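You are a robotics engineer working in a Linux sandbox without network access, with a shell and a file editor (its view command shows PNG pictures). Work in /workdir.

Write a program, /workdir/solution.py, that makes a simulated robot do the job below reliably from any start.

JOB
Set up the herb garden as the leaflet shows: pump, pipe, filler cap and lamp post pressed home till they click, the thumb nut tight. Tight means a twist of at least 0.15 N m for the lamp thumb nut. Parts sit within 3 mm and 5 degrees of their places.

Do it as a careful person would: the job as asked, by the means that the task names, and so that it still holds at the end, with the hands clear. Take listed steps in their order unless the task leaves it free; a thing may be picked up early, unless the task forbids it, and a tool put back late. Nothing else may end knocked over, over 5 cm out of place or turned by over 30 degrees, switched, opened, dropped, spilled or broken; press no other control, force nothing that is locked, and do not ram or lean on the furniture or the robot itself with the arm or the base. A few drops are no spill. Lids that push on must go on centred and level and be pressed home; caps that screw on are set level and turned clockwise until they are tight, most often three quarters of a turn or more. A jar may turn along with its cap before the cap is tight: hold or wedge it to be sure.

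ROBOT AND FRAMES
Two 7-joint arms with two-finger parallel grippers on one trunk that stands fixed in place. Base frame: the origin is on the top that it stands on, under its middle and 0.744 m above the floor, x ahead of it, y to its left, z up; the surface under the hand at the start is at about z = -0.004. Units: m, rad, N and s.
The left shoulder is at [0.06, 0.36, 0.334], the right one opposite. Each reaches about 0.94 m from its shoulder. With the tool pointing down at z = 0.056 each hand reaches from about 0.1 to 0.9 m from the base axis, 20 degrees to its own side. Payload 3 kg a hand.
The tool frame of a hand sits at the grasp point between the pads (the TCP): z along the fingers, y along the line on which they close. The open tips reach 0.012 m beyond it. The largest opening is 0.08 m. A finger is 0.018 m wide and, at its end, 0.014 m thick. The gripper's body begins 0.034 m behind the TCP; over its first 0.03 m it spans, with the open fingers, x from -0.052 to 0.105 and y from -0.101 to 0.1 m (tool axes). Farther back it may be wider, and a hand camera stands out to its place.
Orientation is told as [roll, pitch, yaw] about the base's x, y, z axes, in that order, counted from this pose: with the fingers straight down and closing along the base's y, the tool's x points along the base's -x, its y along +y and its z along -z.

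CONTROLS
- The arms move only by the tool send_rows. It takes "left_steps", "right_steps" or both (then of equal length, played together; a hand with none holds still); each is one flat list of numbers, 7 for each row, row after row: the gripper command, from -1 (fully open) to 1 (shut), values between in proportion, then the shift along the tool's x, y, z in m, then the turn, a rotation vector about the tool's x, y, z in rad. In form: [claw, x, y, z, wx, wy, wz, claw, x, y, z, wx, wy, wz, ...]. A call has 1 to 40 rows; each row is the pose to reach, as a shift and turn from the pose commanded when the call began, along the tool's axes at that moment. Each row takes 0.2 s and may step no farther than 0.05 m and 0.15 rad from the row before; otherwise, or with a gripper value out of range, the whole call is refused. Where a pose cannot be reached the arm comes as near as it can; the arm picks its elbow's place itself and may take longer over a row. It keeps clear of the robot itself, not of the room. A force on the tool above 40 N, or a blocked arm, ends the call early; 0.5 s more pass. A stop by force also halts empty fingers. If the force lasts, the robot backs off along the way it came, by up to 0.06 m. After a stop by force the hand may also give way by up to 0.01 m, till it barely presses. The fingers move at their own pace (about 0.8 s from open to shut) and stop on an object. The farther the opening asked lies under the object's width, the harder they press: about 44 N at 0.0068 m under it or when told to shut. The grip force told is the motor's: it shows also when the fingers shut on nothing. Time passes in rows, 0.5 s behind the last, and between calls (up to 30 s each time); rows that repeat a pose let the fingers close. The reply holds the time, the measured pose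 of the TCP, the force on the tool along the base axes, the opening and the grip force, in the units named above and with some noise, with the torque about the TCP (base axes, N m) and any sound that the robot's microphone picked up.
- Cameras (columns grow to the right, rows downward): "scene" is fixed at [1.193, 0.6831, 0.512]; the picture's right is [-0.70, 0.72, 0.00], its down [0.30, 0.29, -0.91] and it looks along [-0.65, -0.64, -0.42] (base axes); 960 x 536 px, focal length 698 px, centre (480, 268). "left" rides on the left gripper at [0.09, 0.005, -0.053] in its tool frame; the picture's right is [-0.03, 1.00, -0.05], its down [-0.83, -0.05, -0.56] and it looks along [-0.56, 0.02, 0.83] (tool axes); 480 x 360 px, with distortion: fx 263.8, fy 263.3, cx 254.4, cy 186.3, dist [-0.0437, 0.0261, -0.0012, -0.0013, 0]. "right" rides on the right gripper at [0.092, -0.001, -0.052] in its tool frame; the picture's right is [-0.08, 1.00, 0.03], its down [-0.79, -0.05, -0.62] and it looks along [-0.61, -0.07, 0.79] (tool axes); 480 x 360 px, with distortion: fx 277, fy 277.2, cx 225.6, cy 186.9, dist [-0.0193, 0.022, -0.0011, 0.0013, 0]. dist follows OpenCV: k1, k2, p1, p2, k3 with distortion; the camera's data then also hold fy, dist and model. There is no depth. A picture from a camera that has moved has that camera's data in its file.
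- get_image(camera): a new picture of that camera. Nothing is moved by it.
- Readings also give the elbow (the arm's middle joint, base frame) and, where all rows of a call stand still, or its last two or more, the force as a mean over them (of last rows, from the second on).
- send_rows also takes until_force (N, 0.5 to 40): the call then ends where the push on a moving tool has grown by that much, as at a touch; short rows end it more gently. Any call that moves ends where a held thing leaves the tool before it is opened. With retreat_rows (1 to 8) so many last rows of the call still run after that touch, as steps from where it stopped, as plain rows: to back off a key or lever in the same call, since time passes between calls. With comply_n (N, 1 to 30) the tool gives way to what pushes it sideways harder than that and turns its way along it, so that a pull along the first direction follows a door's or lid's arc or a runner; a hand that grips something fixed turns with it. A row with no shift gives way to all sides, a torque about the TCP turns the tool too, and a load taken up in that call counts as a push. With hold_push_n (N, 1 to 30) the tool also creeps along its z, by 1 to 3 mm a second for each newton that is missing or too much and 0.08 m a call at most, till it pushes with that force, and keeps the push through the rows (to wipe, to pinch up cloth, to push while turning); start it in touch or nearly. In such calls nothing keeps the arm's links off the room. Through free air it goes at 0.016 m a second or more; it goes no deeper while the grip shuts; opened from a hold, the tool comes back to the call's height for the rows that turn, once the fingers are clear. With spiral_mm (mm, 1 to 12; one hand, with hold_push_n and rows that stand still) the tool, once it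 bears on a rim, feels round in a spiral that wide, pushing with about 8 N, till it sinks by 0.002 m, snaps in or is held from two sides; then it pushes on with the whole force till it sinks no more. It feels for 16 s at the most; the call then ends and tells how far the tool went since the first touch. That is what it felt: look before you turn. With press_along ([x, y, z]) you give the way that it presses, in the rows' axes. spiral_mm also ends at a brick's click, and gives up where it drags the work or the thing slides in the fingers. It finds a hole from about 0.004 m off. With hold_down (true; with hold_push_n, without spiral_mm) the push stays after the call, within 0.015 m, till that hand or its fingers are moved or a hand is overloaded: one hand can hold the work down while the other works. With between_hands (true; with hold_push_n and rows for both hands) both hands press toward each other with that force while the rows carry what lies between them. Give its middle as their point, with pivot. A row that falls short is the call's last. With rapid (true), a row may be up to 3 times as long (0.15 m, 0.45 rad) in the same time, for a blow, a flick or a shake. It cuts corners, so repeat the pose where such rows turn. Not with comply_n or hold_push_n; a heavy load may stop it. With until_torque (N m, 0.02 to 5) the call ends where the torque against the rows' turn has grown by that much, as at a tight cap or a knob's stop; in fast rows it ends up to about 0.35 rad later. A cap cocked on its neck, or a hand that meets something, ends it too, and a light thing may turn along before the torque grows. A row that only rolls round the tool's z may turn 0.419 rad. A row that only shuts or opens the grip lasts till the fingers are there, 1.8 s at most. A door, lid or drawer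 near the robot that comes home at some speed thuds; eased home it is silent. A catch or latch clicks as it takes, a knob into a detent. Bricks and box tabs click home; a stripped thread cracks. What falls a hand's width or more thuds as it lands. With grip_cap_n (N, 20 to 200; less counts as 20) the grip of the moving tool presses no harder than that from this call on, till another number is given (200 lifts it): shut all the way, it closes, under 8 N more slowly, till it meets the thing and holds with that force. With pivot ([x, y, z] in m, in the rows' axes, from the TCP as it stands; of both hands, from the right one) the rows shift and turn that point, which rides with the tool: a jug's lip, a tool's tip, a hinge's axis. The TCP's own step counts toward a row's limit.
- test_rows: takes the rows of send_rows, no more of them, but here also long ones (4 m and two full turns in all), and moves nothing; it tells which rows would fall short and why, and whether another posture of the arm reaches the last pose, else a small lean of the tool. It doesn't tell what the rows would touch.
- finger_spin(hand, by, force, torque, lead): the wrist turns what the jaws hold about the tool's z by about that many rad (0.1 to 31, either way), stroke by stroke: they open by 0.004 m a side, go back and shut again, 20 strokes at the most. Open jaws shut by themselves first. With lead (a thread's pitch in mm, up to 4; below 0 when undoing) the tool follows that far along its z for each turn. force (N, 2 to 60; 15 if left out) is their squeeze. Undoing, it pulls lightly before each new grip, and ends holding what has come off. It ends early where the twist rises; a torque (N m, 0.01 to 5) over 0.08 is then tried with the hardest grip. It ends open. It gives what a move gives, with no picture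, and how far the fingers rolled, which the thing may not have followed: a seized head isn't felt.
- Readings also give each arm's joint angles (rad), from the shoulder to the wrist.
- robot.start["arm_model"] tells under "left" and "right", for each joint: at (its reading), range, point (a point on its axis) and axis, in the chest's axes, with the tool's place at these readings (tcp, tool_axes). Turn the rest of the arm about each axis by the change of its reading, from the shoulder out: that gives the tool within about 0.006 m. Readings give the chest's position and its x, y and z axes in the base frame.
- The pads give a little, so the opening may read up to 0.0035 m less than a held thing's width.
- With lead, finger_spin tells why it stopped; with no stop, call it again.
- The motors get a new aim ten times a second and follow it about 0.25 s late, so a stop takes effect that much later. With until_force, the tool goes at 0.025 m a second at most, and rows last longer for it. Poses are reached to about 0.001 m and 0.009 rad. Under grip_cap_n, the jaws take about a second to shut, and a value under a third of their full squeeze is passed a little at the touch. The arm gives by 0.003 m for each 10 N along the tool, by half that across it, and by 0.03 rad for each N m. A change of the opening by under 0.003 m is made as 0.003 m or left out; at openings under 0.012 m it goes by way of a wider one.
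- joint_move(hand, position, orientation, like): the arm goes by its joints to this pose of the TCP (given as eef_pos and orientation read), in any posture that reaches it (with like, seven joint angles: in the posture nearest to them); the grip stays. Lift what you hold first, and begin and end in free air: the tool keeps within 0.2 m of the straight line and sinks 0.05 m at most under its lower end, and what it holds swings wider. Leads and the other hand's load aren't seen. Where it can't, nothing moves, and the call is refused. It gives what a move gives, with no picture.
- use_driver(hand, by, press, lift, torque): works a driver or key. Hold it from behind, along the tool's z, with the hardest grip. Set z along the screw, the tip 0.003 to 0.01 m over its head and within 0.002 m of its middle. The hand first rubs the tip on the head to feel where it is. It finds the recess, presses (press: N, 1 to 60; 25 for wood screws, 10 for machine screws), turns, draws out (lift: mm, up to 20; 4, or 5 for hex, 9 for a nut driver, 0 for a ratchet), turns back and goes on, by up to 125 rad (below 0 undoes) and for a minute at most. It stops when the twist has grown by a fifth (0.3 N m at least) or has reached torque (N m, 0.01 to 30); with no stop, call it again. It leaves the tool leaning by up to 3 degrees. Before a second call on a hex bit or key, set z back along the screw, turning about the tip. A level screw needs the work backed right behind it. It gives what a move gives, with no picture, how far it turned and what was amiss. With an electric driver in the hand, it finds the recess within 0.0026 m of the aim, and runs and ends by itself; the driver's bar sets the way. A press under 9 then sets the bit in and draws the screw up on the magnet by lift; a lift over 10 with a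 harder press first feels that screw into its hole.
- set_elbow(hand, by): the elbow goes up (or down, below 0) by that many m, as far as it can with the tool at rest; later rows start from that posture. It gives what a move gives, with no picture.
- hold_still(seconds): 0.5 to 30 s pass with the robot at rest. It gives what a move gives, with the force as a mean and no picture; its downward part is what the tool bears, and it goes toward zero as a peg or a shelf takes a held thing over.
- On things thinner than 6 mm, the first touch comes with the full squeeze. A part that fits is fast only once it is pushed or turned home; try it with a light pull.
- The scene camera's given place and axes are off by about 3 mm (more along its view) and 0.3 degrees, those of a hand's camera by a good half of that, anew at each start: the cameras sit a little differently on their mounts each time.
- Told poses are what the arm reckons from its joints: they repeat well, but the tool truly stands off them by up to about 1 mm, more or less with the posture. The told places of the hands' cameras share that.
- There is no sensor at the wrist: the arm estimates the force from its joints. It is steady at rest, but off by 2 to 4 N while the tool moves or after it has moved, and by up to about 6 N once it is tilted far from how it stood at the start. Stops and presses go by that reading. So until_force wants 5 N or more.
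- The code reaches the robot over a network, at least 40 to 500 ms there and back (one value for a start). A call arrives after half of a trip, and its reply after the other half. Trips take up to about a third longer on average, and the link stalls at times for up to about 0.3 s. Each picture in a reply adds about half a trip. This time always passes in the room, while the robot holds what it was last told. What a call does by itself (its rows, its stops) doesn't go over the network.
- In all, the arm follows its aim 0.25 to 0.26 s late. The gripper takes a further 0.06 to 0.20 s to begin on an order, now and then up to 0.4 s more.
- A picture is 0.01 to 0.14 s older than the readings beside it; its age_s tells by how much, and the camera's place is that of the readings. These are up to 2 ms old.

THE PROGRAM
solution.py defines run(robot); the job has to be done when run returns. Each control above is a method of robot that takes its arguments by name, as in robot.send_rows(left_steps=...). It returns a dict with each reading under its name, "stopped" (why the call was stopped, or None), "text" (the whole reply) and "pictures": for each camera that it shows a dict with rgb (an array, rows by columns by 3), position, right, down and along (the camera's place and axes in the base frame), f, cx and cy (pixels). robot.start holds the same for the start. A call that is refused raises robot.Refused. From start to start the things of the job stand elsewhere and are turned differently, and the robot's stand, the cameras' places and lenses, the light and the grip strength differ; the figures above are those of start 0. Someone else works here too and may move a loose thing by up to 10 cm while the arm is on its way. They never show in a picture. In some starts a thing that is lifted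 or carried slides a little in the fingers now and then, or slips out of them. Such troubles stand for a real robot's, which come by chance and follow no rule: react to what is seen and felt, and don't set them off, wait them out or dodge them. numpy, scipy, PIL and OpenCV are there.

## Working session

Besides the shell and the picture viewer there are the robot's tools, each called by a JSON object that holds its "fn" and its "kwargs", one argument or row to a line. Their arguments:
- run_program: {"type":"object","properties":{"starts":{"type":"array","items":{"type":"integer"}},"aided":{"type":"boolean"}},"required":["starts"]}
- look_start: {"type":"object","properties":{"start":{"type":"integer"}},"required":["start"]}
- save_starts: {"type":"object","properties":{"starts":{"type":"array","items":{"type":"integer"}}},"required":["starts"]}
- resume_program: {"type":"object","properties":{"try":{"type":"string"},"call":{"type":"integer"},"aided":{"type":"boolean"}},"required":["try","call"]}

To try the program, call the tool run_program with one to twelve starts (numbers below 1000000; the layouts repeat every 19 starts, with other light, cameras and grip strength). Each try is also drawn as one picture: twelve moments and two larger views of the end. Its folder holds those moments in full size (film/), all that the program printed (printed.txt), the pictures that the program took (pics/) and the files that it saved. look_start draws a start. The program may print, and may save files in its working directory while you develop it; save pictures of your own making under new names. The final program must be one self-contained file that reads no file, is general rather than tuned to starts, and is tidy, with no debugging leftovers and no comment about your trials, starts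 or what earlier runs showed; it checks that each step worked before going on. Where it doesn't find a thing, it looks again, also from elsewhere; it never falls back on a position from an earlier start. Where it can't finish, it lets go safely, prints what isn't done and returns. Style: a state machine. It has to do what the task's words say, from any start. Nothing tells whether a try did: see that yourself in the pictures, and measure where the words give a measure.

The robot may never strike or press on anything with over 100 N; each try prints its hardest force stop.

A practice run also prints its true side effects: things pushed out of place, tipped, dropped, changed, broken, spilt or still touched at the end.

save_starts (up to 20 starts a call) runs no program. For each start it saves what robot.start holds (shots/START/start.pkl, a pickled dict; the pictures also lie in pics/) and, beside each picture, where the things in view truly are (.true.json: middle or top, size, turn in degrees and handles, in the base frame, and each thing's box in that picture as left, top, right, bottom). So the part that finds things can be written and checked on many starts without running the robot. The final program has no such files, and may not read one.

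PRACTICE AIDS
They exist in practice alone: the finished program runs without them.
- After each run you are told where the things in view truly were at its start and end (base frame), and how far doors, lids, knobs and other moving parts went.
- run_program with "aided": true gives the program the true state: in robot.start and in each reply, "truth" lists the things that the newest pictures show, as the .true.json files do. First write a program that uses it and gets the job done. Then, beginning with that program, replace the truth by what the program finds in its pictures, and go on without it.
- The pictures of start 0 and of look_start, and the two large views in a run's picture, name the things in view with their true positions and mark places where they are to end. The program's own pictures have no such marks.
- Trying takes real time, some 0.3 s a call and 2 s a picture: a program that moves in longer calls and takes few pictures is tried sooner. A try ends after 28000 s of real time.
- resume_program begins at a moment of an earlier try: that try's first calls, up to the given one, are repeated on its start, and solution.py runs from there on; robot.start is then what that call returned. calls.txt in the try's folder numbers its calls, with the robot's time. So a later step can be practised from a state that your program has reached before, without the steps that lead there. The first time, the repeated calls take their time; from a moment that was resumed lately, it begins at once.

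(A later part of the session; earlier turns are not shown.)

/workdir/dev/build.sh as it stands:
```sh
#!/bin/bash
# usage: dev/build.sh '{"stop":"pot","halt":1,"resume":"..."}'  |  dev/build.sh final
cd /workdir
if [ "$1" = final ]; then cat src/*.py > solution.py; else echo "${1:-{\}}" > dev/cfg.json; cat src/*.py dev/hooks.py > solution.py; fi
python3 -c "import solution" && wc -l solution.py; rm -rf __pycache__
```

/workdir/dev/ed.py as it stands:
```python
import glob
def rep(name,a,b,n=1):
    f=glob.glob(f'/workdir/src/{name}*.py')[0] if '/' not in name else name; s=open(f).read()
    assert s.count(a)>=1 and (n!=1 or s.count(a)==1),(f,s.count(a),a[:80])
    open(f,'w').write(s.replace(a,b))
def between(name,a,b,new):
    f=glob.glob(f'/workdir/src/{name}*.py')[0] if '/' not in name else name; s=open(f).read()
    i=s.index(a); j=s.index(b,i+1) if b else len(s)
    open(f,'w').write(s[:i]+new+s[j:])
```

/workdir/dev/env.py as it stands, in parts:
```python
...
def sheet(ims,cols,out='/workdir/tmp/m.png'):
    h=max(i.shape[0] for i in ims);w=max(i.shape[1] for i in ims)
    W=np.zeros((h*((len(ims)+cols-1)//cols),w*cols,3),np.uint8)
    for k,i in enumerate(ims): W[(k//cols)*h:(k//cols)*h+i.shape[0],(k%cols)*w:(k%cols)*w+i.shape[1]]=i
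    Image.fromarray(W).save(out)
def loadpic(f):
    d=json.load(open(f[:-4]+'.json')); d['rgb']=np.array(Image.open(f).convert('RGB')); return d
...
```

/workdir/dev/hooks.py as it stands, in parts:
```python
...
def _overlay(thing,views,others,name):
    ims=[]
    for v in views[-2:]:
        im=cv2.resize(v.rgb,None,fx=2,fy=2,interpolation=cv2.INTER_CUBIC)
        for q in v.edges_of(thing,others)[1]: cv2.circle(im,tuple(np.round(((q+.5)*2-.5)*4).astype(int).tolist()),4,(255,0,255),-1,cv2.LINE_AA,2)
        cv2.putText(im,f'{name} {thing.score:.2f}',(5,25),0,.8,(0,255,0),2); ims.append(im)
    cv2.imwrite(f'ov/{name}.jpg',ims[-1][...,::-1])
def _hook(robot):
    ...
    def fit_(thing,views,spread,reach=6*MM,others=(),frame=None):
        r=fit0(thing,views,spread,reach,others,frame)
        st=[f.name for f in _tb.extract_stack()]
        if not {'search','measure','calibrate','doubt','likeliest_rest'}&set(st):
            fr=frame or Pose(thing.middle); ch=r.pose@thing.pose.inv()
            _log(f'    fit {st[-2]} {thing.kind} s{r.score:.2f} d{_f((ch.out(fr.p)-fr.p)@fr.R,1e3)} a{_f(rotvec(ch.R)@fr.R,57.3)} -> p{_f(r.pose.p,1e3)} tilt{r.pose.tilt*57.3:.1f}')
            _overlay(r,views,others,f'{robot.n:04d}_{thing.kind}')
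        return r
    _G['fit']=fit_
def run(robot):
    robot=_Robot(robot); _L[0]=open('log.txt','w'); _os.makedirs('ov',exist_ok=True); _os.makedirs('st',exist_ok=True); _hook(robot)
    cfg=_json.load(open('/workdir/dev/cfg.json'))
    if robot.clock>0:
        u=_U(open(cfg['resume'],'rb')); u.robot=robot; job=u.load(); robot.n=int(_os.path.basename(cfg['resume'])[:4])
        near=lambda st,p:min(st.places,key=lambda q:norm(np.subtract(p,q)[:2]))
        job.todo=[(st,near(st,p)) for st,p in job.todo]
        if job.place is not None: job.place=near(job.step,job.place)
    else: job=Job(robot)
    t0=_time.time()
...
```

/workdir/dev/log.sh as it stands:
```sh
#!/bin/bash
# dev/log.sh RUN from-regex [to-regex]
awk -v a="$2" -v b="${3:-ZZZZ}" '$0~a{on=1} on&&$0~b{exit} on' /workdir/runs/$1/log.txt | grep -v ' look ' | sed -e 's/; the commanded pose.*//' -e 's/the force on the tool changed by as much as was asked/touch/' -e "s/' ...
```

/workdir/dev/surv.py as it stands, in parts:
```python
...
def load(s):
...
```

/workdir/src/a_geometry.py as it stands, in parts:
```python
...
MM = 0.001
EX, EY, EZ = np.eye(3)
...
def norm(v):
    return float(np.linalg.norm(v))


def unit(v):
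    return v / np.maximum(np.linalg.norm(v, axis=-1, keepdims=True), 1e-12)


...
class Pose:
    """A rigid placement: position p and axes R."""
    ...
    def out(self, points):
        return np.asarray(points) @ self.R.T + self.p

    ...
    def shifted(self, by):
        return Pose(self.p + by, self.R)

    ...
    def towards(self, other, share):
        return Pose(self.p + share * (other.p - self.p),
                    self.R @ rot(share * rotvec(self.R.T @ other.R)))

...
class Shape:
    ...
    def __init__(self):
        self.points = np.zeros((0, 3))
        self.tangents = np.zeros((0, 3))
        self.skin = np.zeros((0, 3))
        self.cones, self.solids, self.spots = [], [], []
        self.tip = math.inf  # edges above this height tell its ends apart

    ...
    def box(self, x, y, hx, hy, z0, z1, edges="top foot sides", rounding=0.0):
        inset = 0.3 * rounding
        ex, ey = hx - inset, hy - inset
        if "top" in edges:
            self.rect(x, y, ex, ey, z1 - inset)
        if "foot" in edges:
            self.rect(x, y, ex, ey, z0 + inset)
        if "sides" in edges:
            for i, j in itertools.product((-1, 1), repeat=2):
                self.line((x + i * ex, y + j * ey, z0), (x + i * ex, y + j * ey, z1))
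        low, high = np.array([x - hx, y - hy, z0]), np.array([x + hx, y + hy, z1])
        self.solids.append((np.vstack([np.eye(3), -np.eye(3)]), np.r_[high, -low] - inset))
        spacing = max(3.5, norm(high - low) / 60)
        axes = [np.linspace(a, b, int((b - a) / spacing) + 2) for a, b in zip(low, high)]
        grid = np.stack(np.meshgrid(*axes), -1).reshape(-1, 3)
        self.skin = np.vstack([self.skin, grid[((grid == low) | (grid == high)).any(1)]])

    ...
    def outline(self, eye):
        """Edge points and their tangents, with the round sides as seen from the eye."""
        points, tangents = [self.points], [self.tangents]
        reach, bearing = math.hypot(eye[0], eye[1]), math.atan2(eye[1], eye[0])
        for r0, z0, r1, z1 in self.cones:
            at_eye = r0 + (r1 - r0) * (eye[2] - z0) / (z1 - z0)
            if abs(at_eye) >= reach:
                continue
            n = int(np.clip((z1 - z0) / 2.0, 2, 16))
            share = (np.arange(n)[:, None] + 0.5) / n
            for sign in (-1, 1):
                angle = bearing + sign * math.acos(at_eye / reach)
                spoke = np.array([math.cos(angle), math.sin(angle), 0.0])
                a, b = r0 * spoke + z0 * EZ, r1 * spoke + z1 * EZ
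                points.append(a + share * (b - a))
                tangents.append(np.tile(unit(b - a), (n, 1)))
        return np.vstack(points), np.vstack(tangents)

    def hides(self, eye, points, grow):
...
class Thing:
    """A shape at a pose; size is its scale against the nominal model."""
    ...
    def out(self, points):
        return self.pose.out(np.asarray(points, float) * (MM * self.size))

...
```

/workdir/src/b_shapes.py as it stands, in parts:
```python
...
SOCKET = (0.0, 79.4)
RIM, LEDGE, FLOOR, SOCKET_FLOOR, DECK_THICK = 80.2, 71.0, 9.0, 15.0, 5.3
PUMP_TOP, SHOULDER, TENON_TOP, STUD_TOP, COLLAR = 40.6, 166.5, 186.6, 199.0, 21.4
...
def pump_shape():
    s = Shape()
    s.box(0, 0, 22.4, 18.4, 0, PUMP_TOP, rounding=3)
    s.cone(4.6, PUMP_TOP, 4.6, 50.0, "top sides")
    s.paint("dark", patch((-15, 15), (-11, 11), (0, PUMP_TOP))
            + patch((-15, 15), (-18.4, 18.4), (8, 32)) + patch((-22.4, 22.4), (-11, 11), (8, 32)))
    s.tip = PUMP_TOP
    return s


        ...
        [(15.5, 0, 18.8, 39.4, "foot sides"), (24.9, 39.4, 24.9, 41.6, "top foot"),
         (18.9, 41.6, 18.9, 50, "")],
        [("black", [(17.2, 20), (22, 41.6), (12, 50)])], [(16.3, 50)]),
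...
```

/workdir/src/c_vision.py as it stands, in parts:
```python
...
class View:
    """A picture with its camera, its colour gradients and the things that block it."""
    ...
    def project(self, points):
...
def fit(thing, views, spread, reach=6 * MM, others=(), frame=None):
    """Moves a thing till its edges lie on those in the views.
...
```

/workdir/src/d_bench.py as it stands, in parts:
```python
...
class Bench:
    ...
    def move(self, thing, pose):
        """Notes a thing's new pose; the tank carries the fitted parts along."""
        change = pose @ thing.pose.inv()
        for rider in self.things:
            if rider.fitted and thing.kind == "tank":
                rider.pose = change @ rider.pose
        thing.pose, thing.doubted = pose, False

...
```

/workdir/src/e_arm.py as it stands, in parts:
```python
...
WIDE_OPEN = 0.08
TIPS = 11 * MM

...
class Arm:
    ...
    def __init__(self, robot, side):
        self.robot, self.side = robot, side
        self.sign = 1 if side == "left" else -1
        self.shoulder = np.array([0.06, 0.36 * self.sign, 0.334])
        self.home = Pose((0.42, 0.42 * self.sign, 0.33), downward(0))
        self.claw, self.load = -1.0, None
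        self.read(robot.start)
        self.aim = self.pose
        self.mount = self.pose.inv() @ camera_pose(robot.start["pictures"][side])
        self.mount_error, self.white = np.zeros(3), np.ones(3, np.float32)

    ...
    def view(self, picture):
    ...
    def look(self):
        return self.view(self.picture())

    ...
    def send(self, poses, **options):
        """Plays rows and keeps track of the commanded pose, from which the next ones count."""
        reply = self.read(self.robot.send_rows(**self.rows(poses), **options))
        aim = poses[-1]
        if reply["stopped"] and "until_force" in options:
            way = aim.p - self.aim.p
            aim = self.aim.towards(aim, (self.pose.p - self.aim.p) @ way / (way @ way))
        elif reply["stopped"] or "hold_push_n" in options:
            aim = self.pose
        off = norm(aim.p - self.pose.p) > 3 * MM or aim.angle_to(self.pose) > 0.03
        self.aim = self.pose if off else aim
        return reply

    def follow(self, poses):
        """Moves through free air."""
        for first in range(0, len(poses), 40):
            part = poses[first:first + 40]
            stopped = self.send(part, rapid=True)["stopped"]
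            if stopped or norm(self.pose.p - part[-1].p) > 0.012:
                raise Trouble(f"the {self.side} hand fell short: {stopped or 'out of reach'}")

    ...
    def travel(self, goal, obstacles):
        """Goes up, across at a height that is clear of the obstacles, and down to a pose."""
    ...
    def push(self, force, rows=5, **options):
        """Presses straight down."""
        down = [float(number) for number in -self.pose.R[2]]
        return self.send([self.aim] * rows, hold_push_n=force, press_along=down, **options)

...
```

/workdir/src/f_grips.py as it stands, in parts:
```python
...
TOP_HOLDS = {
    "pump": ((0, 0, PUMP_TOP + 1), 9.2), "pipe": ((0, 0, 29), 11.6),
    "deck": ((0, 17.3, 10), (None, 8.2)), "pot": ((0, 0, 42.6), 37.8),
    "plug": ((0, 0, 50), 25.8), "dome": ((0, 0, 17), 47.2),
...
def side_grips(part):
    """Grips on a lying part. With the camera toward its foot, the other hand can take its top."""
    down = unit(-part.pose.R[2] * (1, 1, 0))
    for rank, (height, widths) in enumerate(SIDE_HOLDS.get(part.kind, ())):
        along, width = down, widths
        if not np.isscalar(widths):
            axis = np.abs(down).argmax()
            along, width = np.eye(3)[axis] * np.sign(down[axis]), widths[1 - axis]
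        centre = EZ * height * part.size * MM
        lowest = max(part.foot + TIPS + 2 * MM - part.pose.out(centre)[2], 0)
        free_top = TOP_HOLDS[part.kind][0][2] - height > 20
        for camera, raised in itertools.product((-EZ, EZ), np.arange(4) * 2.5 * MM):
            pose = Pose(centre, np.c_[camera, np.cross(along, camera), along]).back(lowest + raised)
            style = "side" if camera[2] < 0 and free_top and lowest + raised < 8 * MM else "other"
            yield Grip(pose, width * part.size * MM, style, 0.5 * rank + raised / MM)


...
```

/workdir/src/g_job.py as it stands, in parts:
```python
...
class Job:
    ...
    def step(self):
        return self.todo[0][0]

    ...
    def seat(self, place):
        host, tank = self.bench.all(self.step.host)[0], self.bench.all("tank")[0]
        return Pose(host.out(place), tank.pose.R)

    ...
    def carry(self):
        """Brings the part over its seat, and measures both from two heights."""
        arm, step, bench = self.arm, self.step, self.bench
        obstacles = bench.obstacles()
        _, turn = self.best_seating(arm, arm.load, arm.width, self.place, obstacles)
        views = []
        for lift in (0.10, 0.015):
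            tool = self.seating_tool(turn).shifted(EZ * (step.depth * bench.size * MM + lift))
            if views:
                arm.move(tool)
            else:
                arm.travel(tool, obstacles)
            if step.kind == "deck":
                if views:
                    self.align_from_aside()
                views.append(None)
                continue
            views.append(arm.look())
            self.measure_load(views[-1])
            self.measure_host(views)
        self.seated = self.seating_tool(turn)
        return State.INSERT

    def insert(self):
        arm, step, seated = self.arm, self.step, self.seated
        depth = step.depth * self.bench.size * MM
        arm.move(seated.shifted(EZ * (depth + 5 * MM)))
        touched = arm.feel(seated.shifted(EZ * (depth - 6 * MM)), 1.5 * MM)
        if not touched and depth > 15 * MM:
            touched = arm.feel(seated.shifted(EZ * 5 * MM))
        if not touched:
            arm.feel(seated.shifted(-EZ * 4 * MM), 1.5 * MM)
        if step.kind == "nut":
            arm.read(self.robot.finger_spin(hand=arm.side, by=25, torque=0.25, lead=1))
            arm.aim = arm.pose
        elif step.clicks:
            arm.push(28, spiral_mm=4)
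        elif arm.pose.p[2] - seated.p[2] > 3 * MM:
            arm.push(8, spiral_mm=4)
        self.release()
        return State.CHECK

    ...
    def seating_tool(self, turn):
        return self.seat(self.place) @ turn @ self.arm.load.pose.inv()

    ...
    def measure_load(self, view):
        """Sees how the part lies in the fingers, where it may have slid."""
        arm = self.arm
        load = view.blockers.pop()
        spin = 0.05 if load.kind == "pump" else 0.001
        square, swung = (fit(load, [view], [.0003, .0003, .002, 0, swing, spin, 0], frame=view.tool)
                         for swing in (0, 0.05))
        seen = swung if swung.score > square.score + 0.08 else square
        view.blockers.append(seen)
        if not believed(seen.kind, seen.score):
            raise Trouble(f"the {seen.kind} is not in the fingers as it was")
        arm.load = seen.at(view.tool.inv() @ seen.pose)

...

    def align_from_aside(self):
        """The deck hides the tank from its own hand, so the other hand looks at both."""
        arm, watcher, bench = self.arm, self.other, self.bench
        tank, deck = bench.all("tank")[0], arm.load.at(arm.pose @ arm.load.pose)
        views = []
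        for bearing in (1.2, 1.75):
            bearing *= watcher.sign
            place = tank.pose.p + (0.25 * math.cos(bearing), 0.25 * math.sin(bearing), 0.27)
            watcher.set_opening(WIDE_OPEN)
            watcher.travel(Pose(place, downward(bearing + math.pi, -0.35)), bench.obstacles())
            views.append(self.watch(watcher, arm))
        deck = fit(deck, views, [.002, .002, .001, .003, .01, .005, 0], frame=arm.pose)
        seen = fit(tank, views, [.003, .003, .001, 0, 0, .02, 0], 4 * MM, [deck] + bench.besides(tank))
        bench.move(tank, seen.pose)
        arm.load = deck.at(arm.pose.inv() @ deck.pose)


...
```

View /workdir/tmp/m.png

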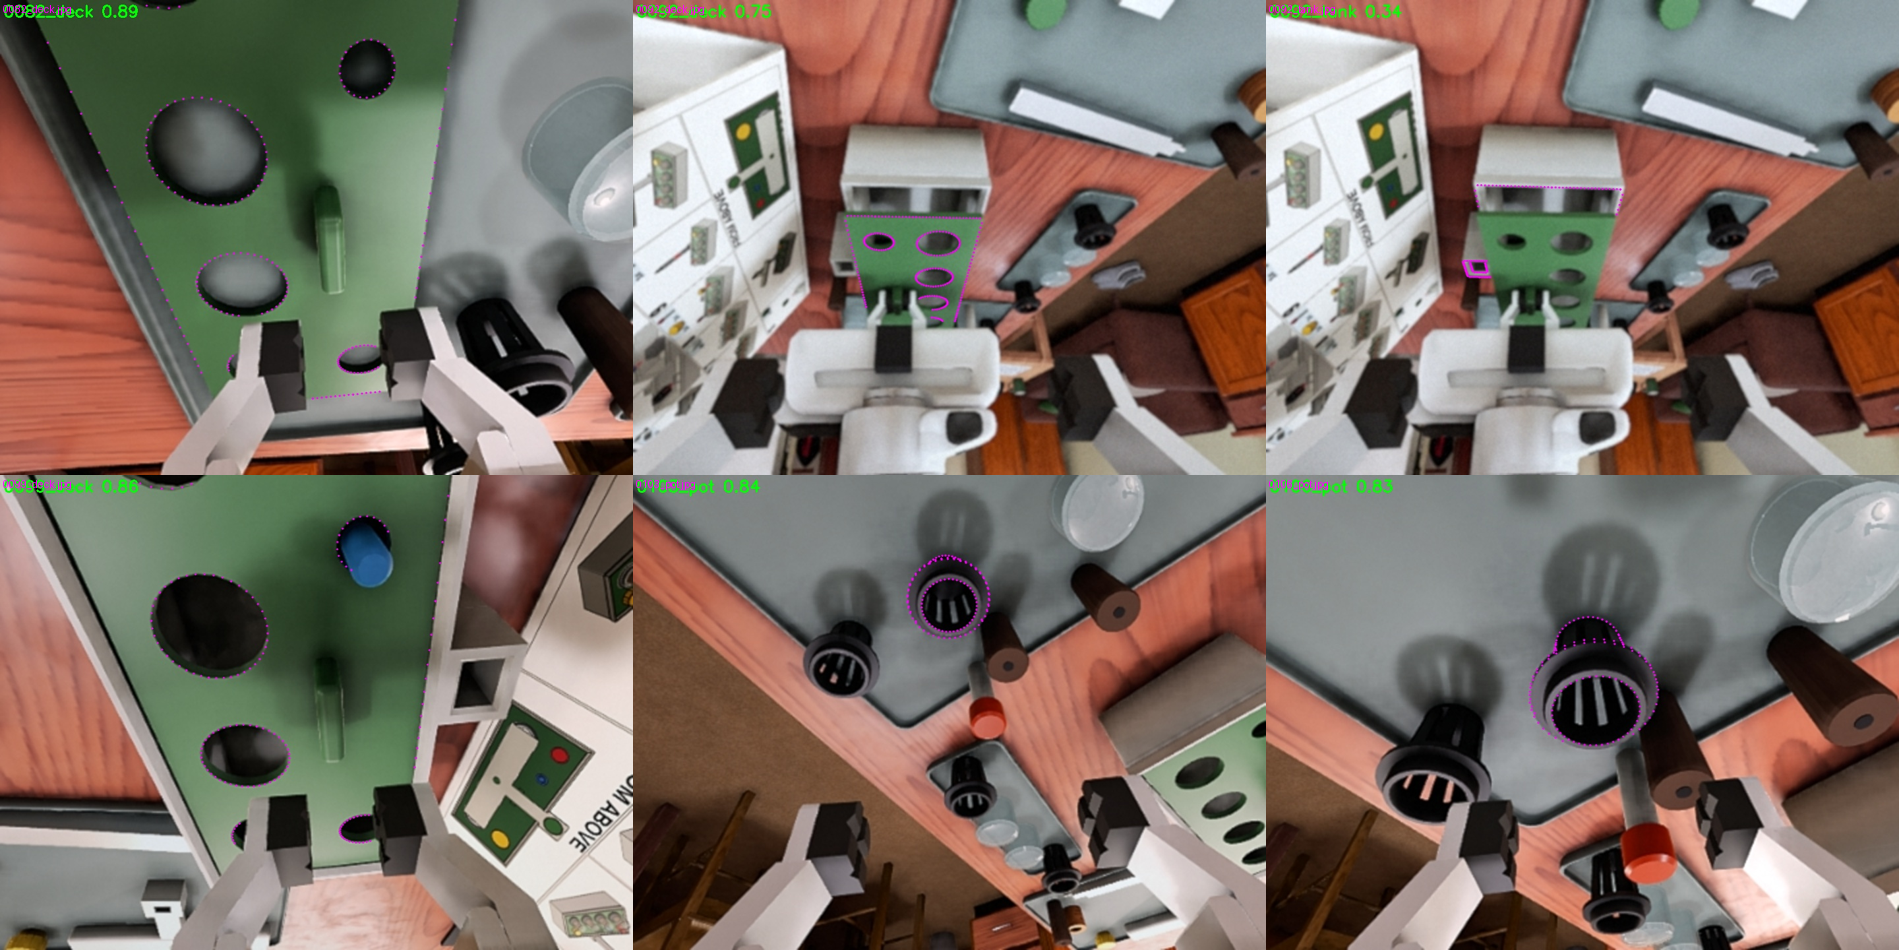

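```bash
cd /workdir && grep -c snap runs/009_start3/log.txt; grep snap runs/009_start3/log.txt | cut -c1-220; cat > tmp/t.py <<'E'
import sys; sys.path.insert(0,'/workdir/dev')
from env import *
def crop(f,c,k,g=0.5,size=(640,480)):
    im=np.array(Image.open(f).convert('RGB')); im=(255*(im/255.)**g).astype(np.uint8); im=cv2.resize(im,None,fx=k,fy=k,interpolation=cv2.INTER_CUBIC); return cv2.getRectSubPix(im,size,(c[0]*k,c[1]*k))
P=sorted(glob.glob('runs/009_start3/pics/*.png')); print(P[-8:])
D=pickle.load(open('/workdir/runs/004_start0/views.pkl','rb'))
ims=[crop(P[-6],(395,275),5),crop('runs/007_start1/pics/020_scene.png',(440,380),8),crop(P[-4],(215,130),5,1)]
for i in (36,37,38): ims.append(cv2.resize(D[i]['pic']['rgb'],(640,480),interpolation=cv2.INTER_CUBIC))
for s in (7,11,13):
    v=View(loadpic(f'shots/{s}/pics/000_scene.png')); t=[Thing(k,Pose(p,R),z) for k,p,R,z,_ in pickle.load(open(f'tmp/got{s}.pkl','rb')) if k=='tank'][0]
    ims.append(crop(f'shots/{s}/pics/000_scene.png',v.project(t.out([0,79,40])),3,1))
sheet(ims,3)
E
python3 tmp/t.py
```

```text
1
  73 t142 R n5 {'hold_push_n': 28, 'spiral_mm': 4} p(377.2,-81.0,84.0) F(1,-1,2) w10.6 g25 >> the right tool went since the first touch: [-0.0006, -0.0001, -0.0089] heard: snap stopped in row 5 (right hand): it sank and 
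['runs/009_start3/pics/093_right.png', 'runs/009_start3/pics/097_right.png', 'runs/009_start3/pics/100_right.png', 'runs/009_start3/pics/110_left.png', 'runs/009_start3/pics/112_left.png', 'runs/009_start3/pics/120_right.png', 'runs/009_start3/pics/125_right.png', 'runs/009_start3/pics/128_right.png']
```

View /workdir/tmp/m.png

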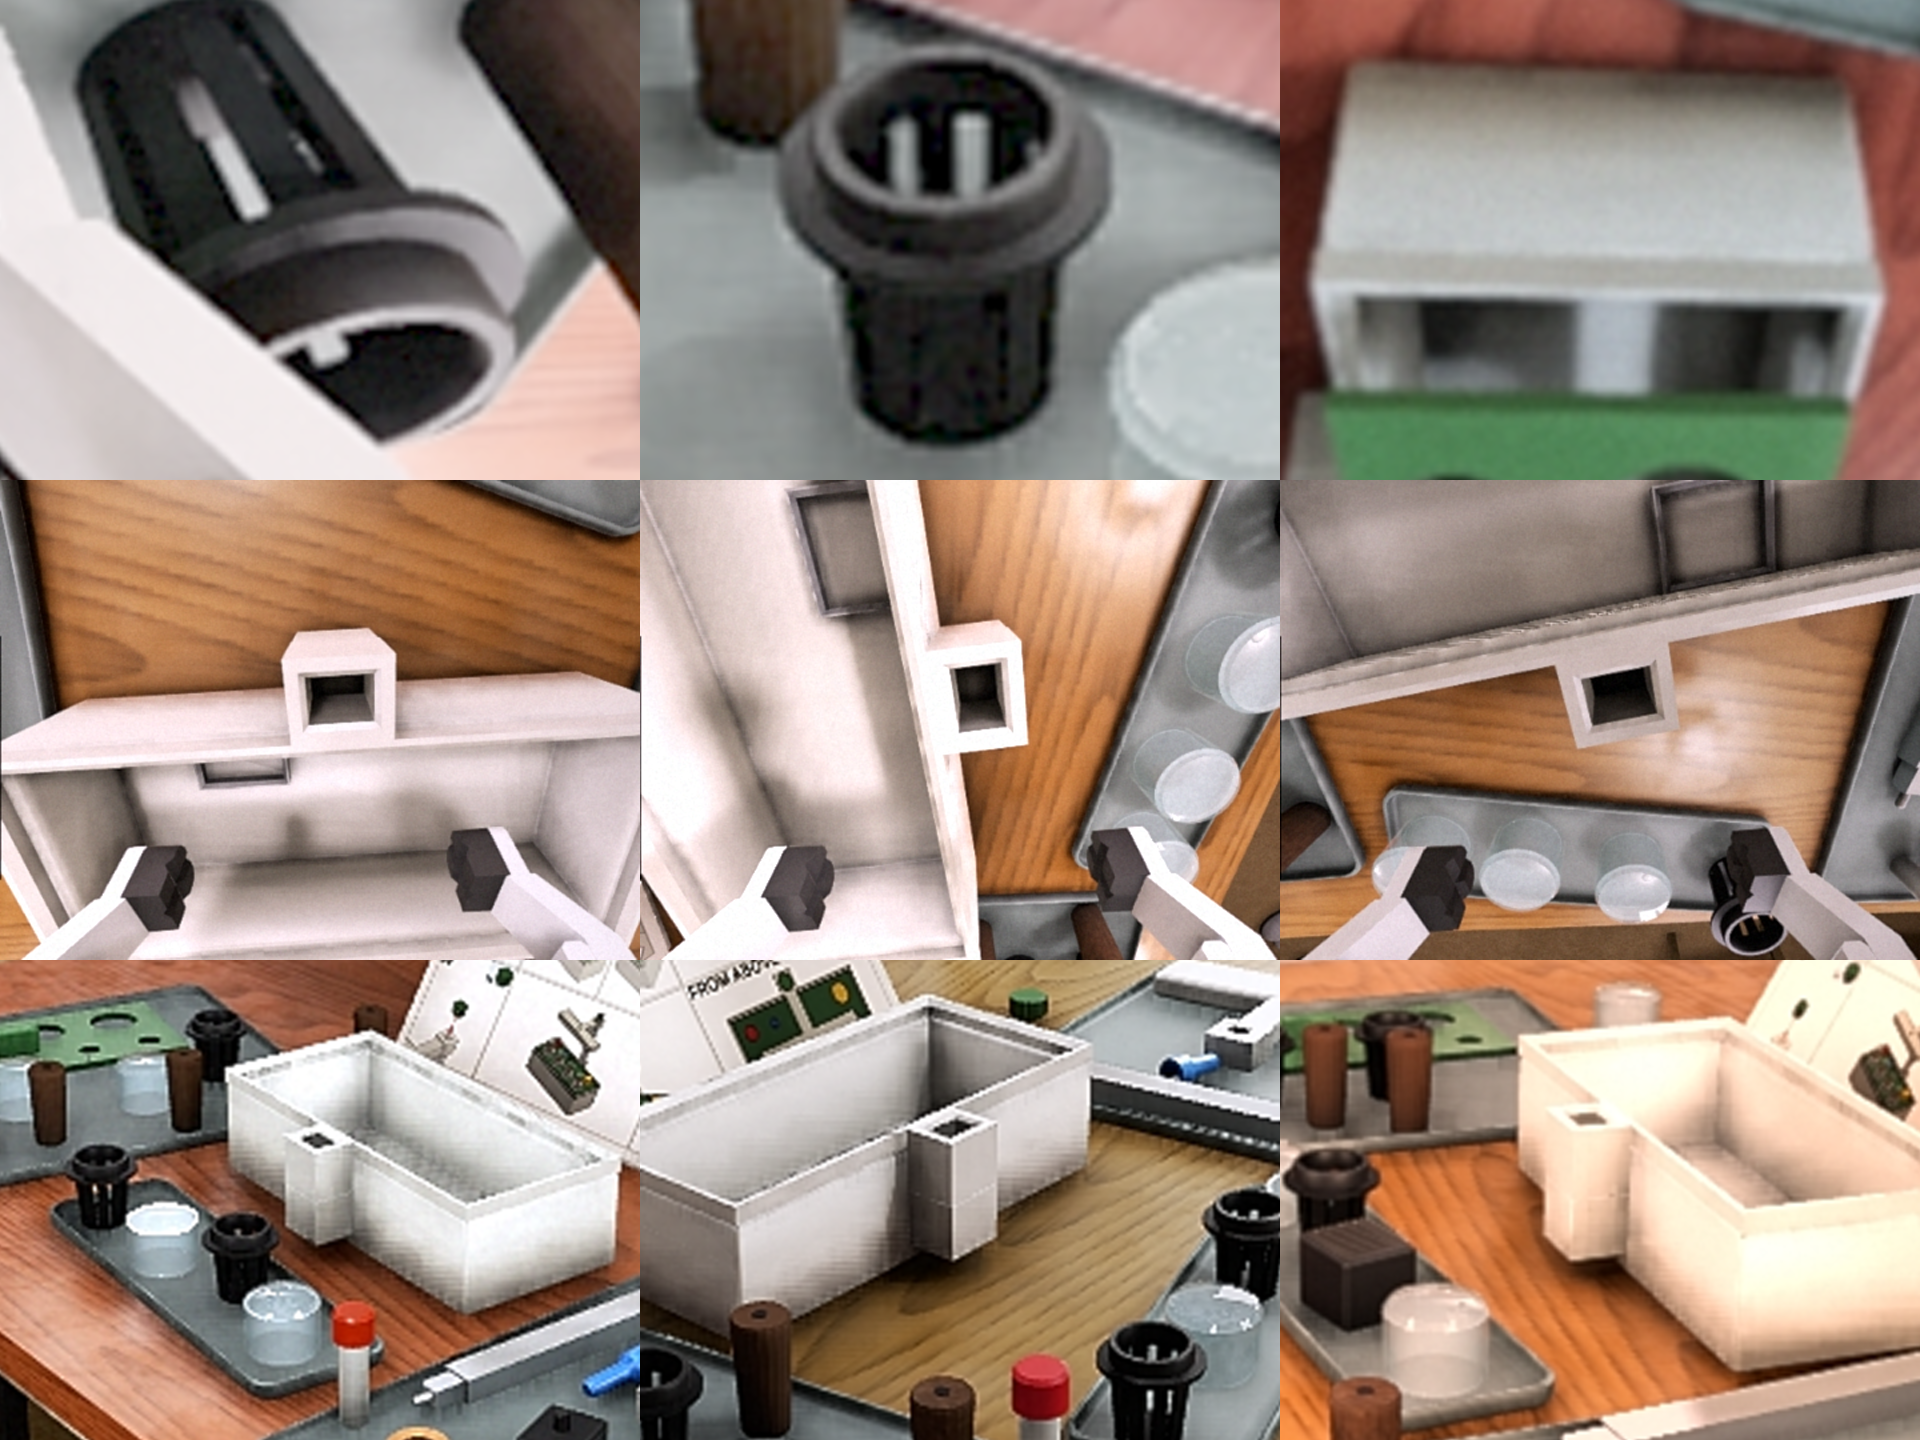

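```bash
cd /workdir && cat > tmp/p.py <<'E'
import sys; sys.path.insert(0,'/workdir/dev')
from ed import *
rep('b','80.2, 71.0, 9.0, 15.0, 5.3','80.2, 70.6, 9.0, 39.0, 5.3')
rep('b','(18.9, 41.6, 18.9, 50, "")','(21.5, 41.6, 18.9, 50, "")')
rep('b','''    s.box(0, 0, 22.4, 18.4, 0, PUMP_TOP, rounding=3)
''','''    s.box(0, 0, 22.4, 18.4, 0, PUMP_TOP, "outline", 3)
''')
rep('a','self.cones, self.solids, self.spots = [], [], []','self.cones, self.blocks, self.solids, self.spots = [], [], [], []')
rep('a','''        self.solids.append((np.vstack([np.eye(3), -np.eye(3)])''','''        if "outline" in edges:
            self.blocks.append(((low + high) / 2, (high - low) / 2 - rounding, rounding))
        self.solids.append((np.vstack([np.eye(3), -np.eye(3)])''')
rep('a','''        return np.vstack(points), np.vstack(tangents)
''','''        for (centre, half, rounding), axis in itertools.product(self.blocks, range(3)):
            along = np.eye(3)[axis]
            for signs in itertools.product((-1, 1), repeat=2):
                corner = np.insert(signs, axis, 0)
                outward = unit(np.cross(along, centre + corner * half - eye))
                outward *= np.sign(outward @ corner)
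                if (outward * corner).min() >= 0:
                    run = np.linspace(-1, 1, 18)[:, None] * half * along
                    points.append(centre + corner * half + rounding * outward + run)
                    tangents.append(np.tile(along, (18, 1)))
        return np.vstack(points), np.vstack(tangents)
''')
rep('e','TIPS = 11 * MM','TIPS = 12 * MM')
rep('e','        self.aim = self.pose\n','        self.aim, self.aim_trust = self.pose, 1\n')
between('e','        aim = poses[-1]','    def follow','''        if reply["stopped"] or "hold_push_n" in options or norm(poses[-1].p - self.pose.p) > 3 * MM:
            self.aim, self.aim_trust = self.pose, 0
        elif poses[-1] is not self.aim:
            self.aim_trust = min(self.aim_trust + 1, 4)
            self.aim = poses[-1].towards(self.pose, 0 if "until_force" in options else 1 / self.aim_trust)
        return reply

''')
rep('f','(0, 0, PUMP_TOP + 1), 9.2','(0, 0, PUMP_TOP + 0.3), 9.2')
rep('f','((0, 0, 42.6), 37.8)','((0, 0, 42.3), 44.5)')
rep('f','(None, 8.2)','(None, 9.5)')
rep('f','part.foot + TIPS + 2 * MM','part.foot + TIPS + 1 * MM')
between('g','''            tool = self.seating_tool(turn).shifted''','''            views.append(arm.look())
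            self.measure_load''','''            tool = self.seating_tool(turn).shifted(EZ * (step.depth * bench.size * MM + lift))
            if step.kind == "deck" and not views:
                tool = tool.shifted(self.seat(self.place).R @ (0, -0.15, 0.08))  # to see past the deck
            if views and step.kind != "deck":
                arm.move(tool)
            else:
                arm.travel(tool, obstacles)
''')
between('g','    def align_from_aside','\ndef run(','')
between('g','        square, swung =','        view.blockers.append(seen)','''        seen = fit(load, [view], [.0003, .0003, .001, 0, 0, spin, 0], 1.5 * MM, frame=view.tool)
        slid = fit(load, [view], [.001, .0003, .005, 0, .05, spin, 0], 8 * MM, frame=view.tool)
        if slid.score > seen.score + 0.08:
            seen = slid
''')
rep('g','''            arm.push(28, spiral_mm=4)
''','''            for options in ({"comply_n": 4}, {"spiral_mm": 4}, {"comply_n": 4}):
                if "snap" in arm.push(28, 10, **options)["text"]:
                    break
''')
rep('/workdir/dev/hooks.py','''            _overlay(r,views,others,f'{robot.n:04d}_{thing.kind}')''','''            _overlay(r,views,others,f'{robot.n:04d}_{thing.kind}'+('b' if reach>7*MM else ''))''')
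E
python3 tmp/p.py && ls runs/009_start3/st | head -3; sed -n '20,28p' runs/009_start3/calls.txt; dev/build.sh '{"halt":1}'
```

```text
0000_survey_pump.pkl
0022_approach_pump.pkl
0022_choose_pump.pkl
20 25.1 s get_image
21 26.7 s send_rows
22 26.9 s get_image
23 57.2 s send_rows
24 57.4 s test_rows
25 60.9 s send_rows
26 61.0 s get_image
27 61.7 s test_rows
28 64.1 s send_rows
1648 solution.py
```

{"fn": "run_program", "kwargs": {
  "starts": [3],
  "aided": true
}}

```text
start 3: the program ran to its end; ended at 90 s after 44 calls; force stops 0; side effects: none; picture: runs/010_start3/film.png
truly, at the start (base frame, m): herb garden tank middle [0.383, -0.024, 0.034], turned 100.0 degrees; planting deck middle [0.462, -0.432, 0.013], turned 6.0 degrees; net pot middle [0.614, -0.163, 0.023], turned -139.0 degrees; seed plug middle [0.667, 0.175, 0.028]; sprouting dome middle [0.626, -0.025, 0.017], turned 169.0 degrees; net pot middle [0.527, -0.328, 0.023], turned 53.0 degrees; seed plug middle [0.516, -0.279, 0.028]; sprouting dome middle [0.345, -0.328, 0.017], turned 125.0 degrees; net pot middle [0.61, -0.33, 0.023], turned -32.0 degrees; seed plug middle [0.445, -0.274, 0.028]; sprouting dome middle [0.427, -0.321, 0.017], turned -80.0 degrees; net pot middle [0.607, 0.035, 0.023], turned 104.0 degrees; seed plug middle [0.31, -0.195, 0.024]; sprouting dome middle [0.627, -0.088, 0.017], turned -109.0 degrees; water gauge middle [0.546, -0.254, 0.035], turned -18.0 degrees; grow lamp middle [0.501, 0.322, 0.009], turned 178.0 degrees
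truly, at the end (base frame, m): herb garden tank middle [0.383, -0.024, 0.034], turned 100.0 degrees; planting deck middle [0.462, -0.432, 0.013], turned 6.0 degrees; net pot middle [0.614, -0.163, 0.023], turned -139.0 degrees; seed plug middle [0.667, 0.175, 0.028]; sprouting dome middle [0.626, -0.025, 0.017], turned 169.0 degrees; net pot middle [0.527, -0.328, 0.023], turned 53.0 degrees; seed plug middle [0.516, -0.279, 0.028]; sprouting dome middle [0.345, -0.328, 0.017], turned 125.0 degrees; net pot middle [0.61, -0.33, 0.023], turned -32.0 degrees; seed plug middle [0.445, -0.274, 0.028]; sprouting dome middle [0.427, -0.321, 0.017], turned -80.0 degrees; net pot middle [0.607, 0.035, 0.023], turned 104.0 degrees; seed plug middle [0.31, -0.195, 0.024]; sprouting dome middle [0.627, -0.088, 0.017], turned -109.0 degrees; water gauge middle [0.546, -0.254, 0.035], turned -18.0 degrees; grow lamp middle [0.501, 0.322, 0.009], turned 178.0 degrees
insert: the left hand fell short: out of reach
```

```bash
cd /workdir && wc -l src/* && dev/log.sh 010_start3 '^CARRY pump' | head -80
```

```text
  267 src/a_geometry.py
  188 src/b_shapes.py
  273 src/c_vision.py
  166 src/d_bench.py
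  212 src/e_arm.py
   74 src/f_grips.py
  383 src/g_job.py
 1563 total
CARRY pump call 34 t73 wall88
  35 t76 L n14  p(376.3,-81.5,166.1) F(1,1,1) w8.2 g25
    fit load pump s0.77 d(-0.3,-0.1,-0.4) a(0,0,0) -> p(375.9,-81.4,112.6) tilt0.2
    fit load pump s0.77 d(-0.5,-0.1,-0.3) a(0,0.1,0) -> p(375.8,-81.5,112.5) tilt0.3
    fit host tank s0.69 d(0.8,1.5,0.4) a(0,0,0.1) -> p(398.0,-21.0,-4.9)
  37 t78 L n5  p(376.9,-80.5,82.1) F(-0,1,0) w8.2 g25
    fit load pump s0.59 d(-0.3,0,0) a(0,0,-0.4) -> p(376.2,-80.3,28.3) tilt0.3
    fit load pump s0.61 d(-0.2,0,0.3) a(0,-0.5,-0.4) -> p(375.8,-80.3,28.1) tilt0.4
    fit host tank s0.68 d(0,0.1,0) a(0,0,0) -> p(398.1,-20.9,-4.8)
INSERT pump call 38 t78 wall96
    seated(377.7,-80.1,57.7) polar(-0.95,0.54,0.06,0.00,-0.00,-1.24) seat(377.1,-80.2,4.0)
  39 t80 L n3  p(377.8,-80.2,72.0) F(-0,0,2) w8.2 g25
  40 t82 L n8 {uf: 6} p(377.6,-80.1,61.3) F(-1,-1,1) w8.2 g25
  41 t84 L n6 {uf: 6} p(377.8,-80.4,58.3) F(0,0,2) w8.2 g25 >> stopped in row 6: touch
  42 t87 L n10 {hold_push_n: 28, comply_n: 4} p(377.4,-80.1,56.2) F(-3,4,28) w8.2 g25 >> heard: snap
  43 t88 L n2  p(377.3,-80.0,56.2) F(-0,1,3) w17.2 g0
  44 t90 L n4  p(375.1,-77.4,94.3) F(0,-0,0) w17.2 g0
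!! TROUBLE the left hand fell short: out of reach
```

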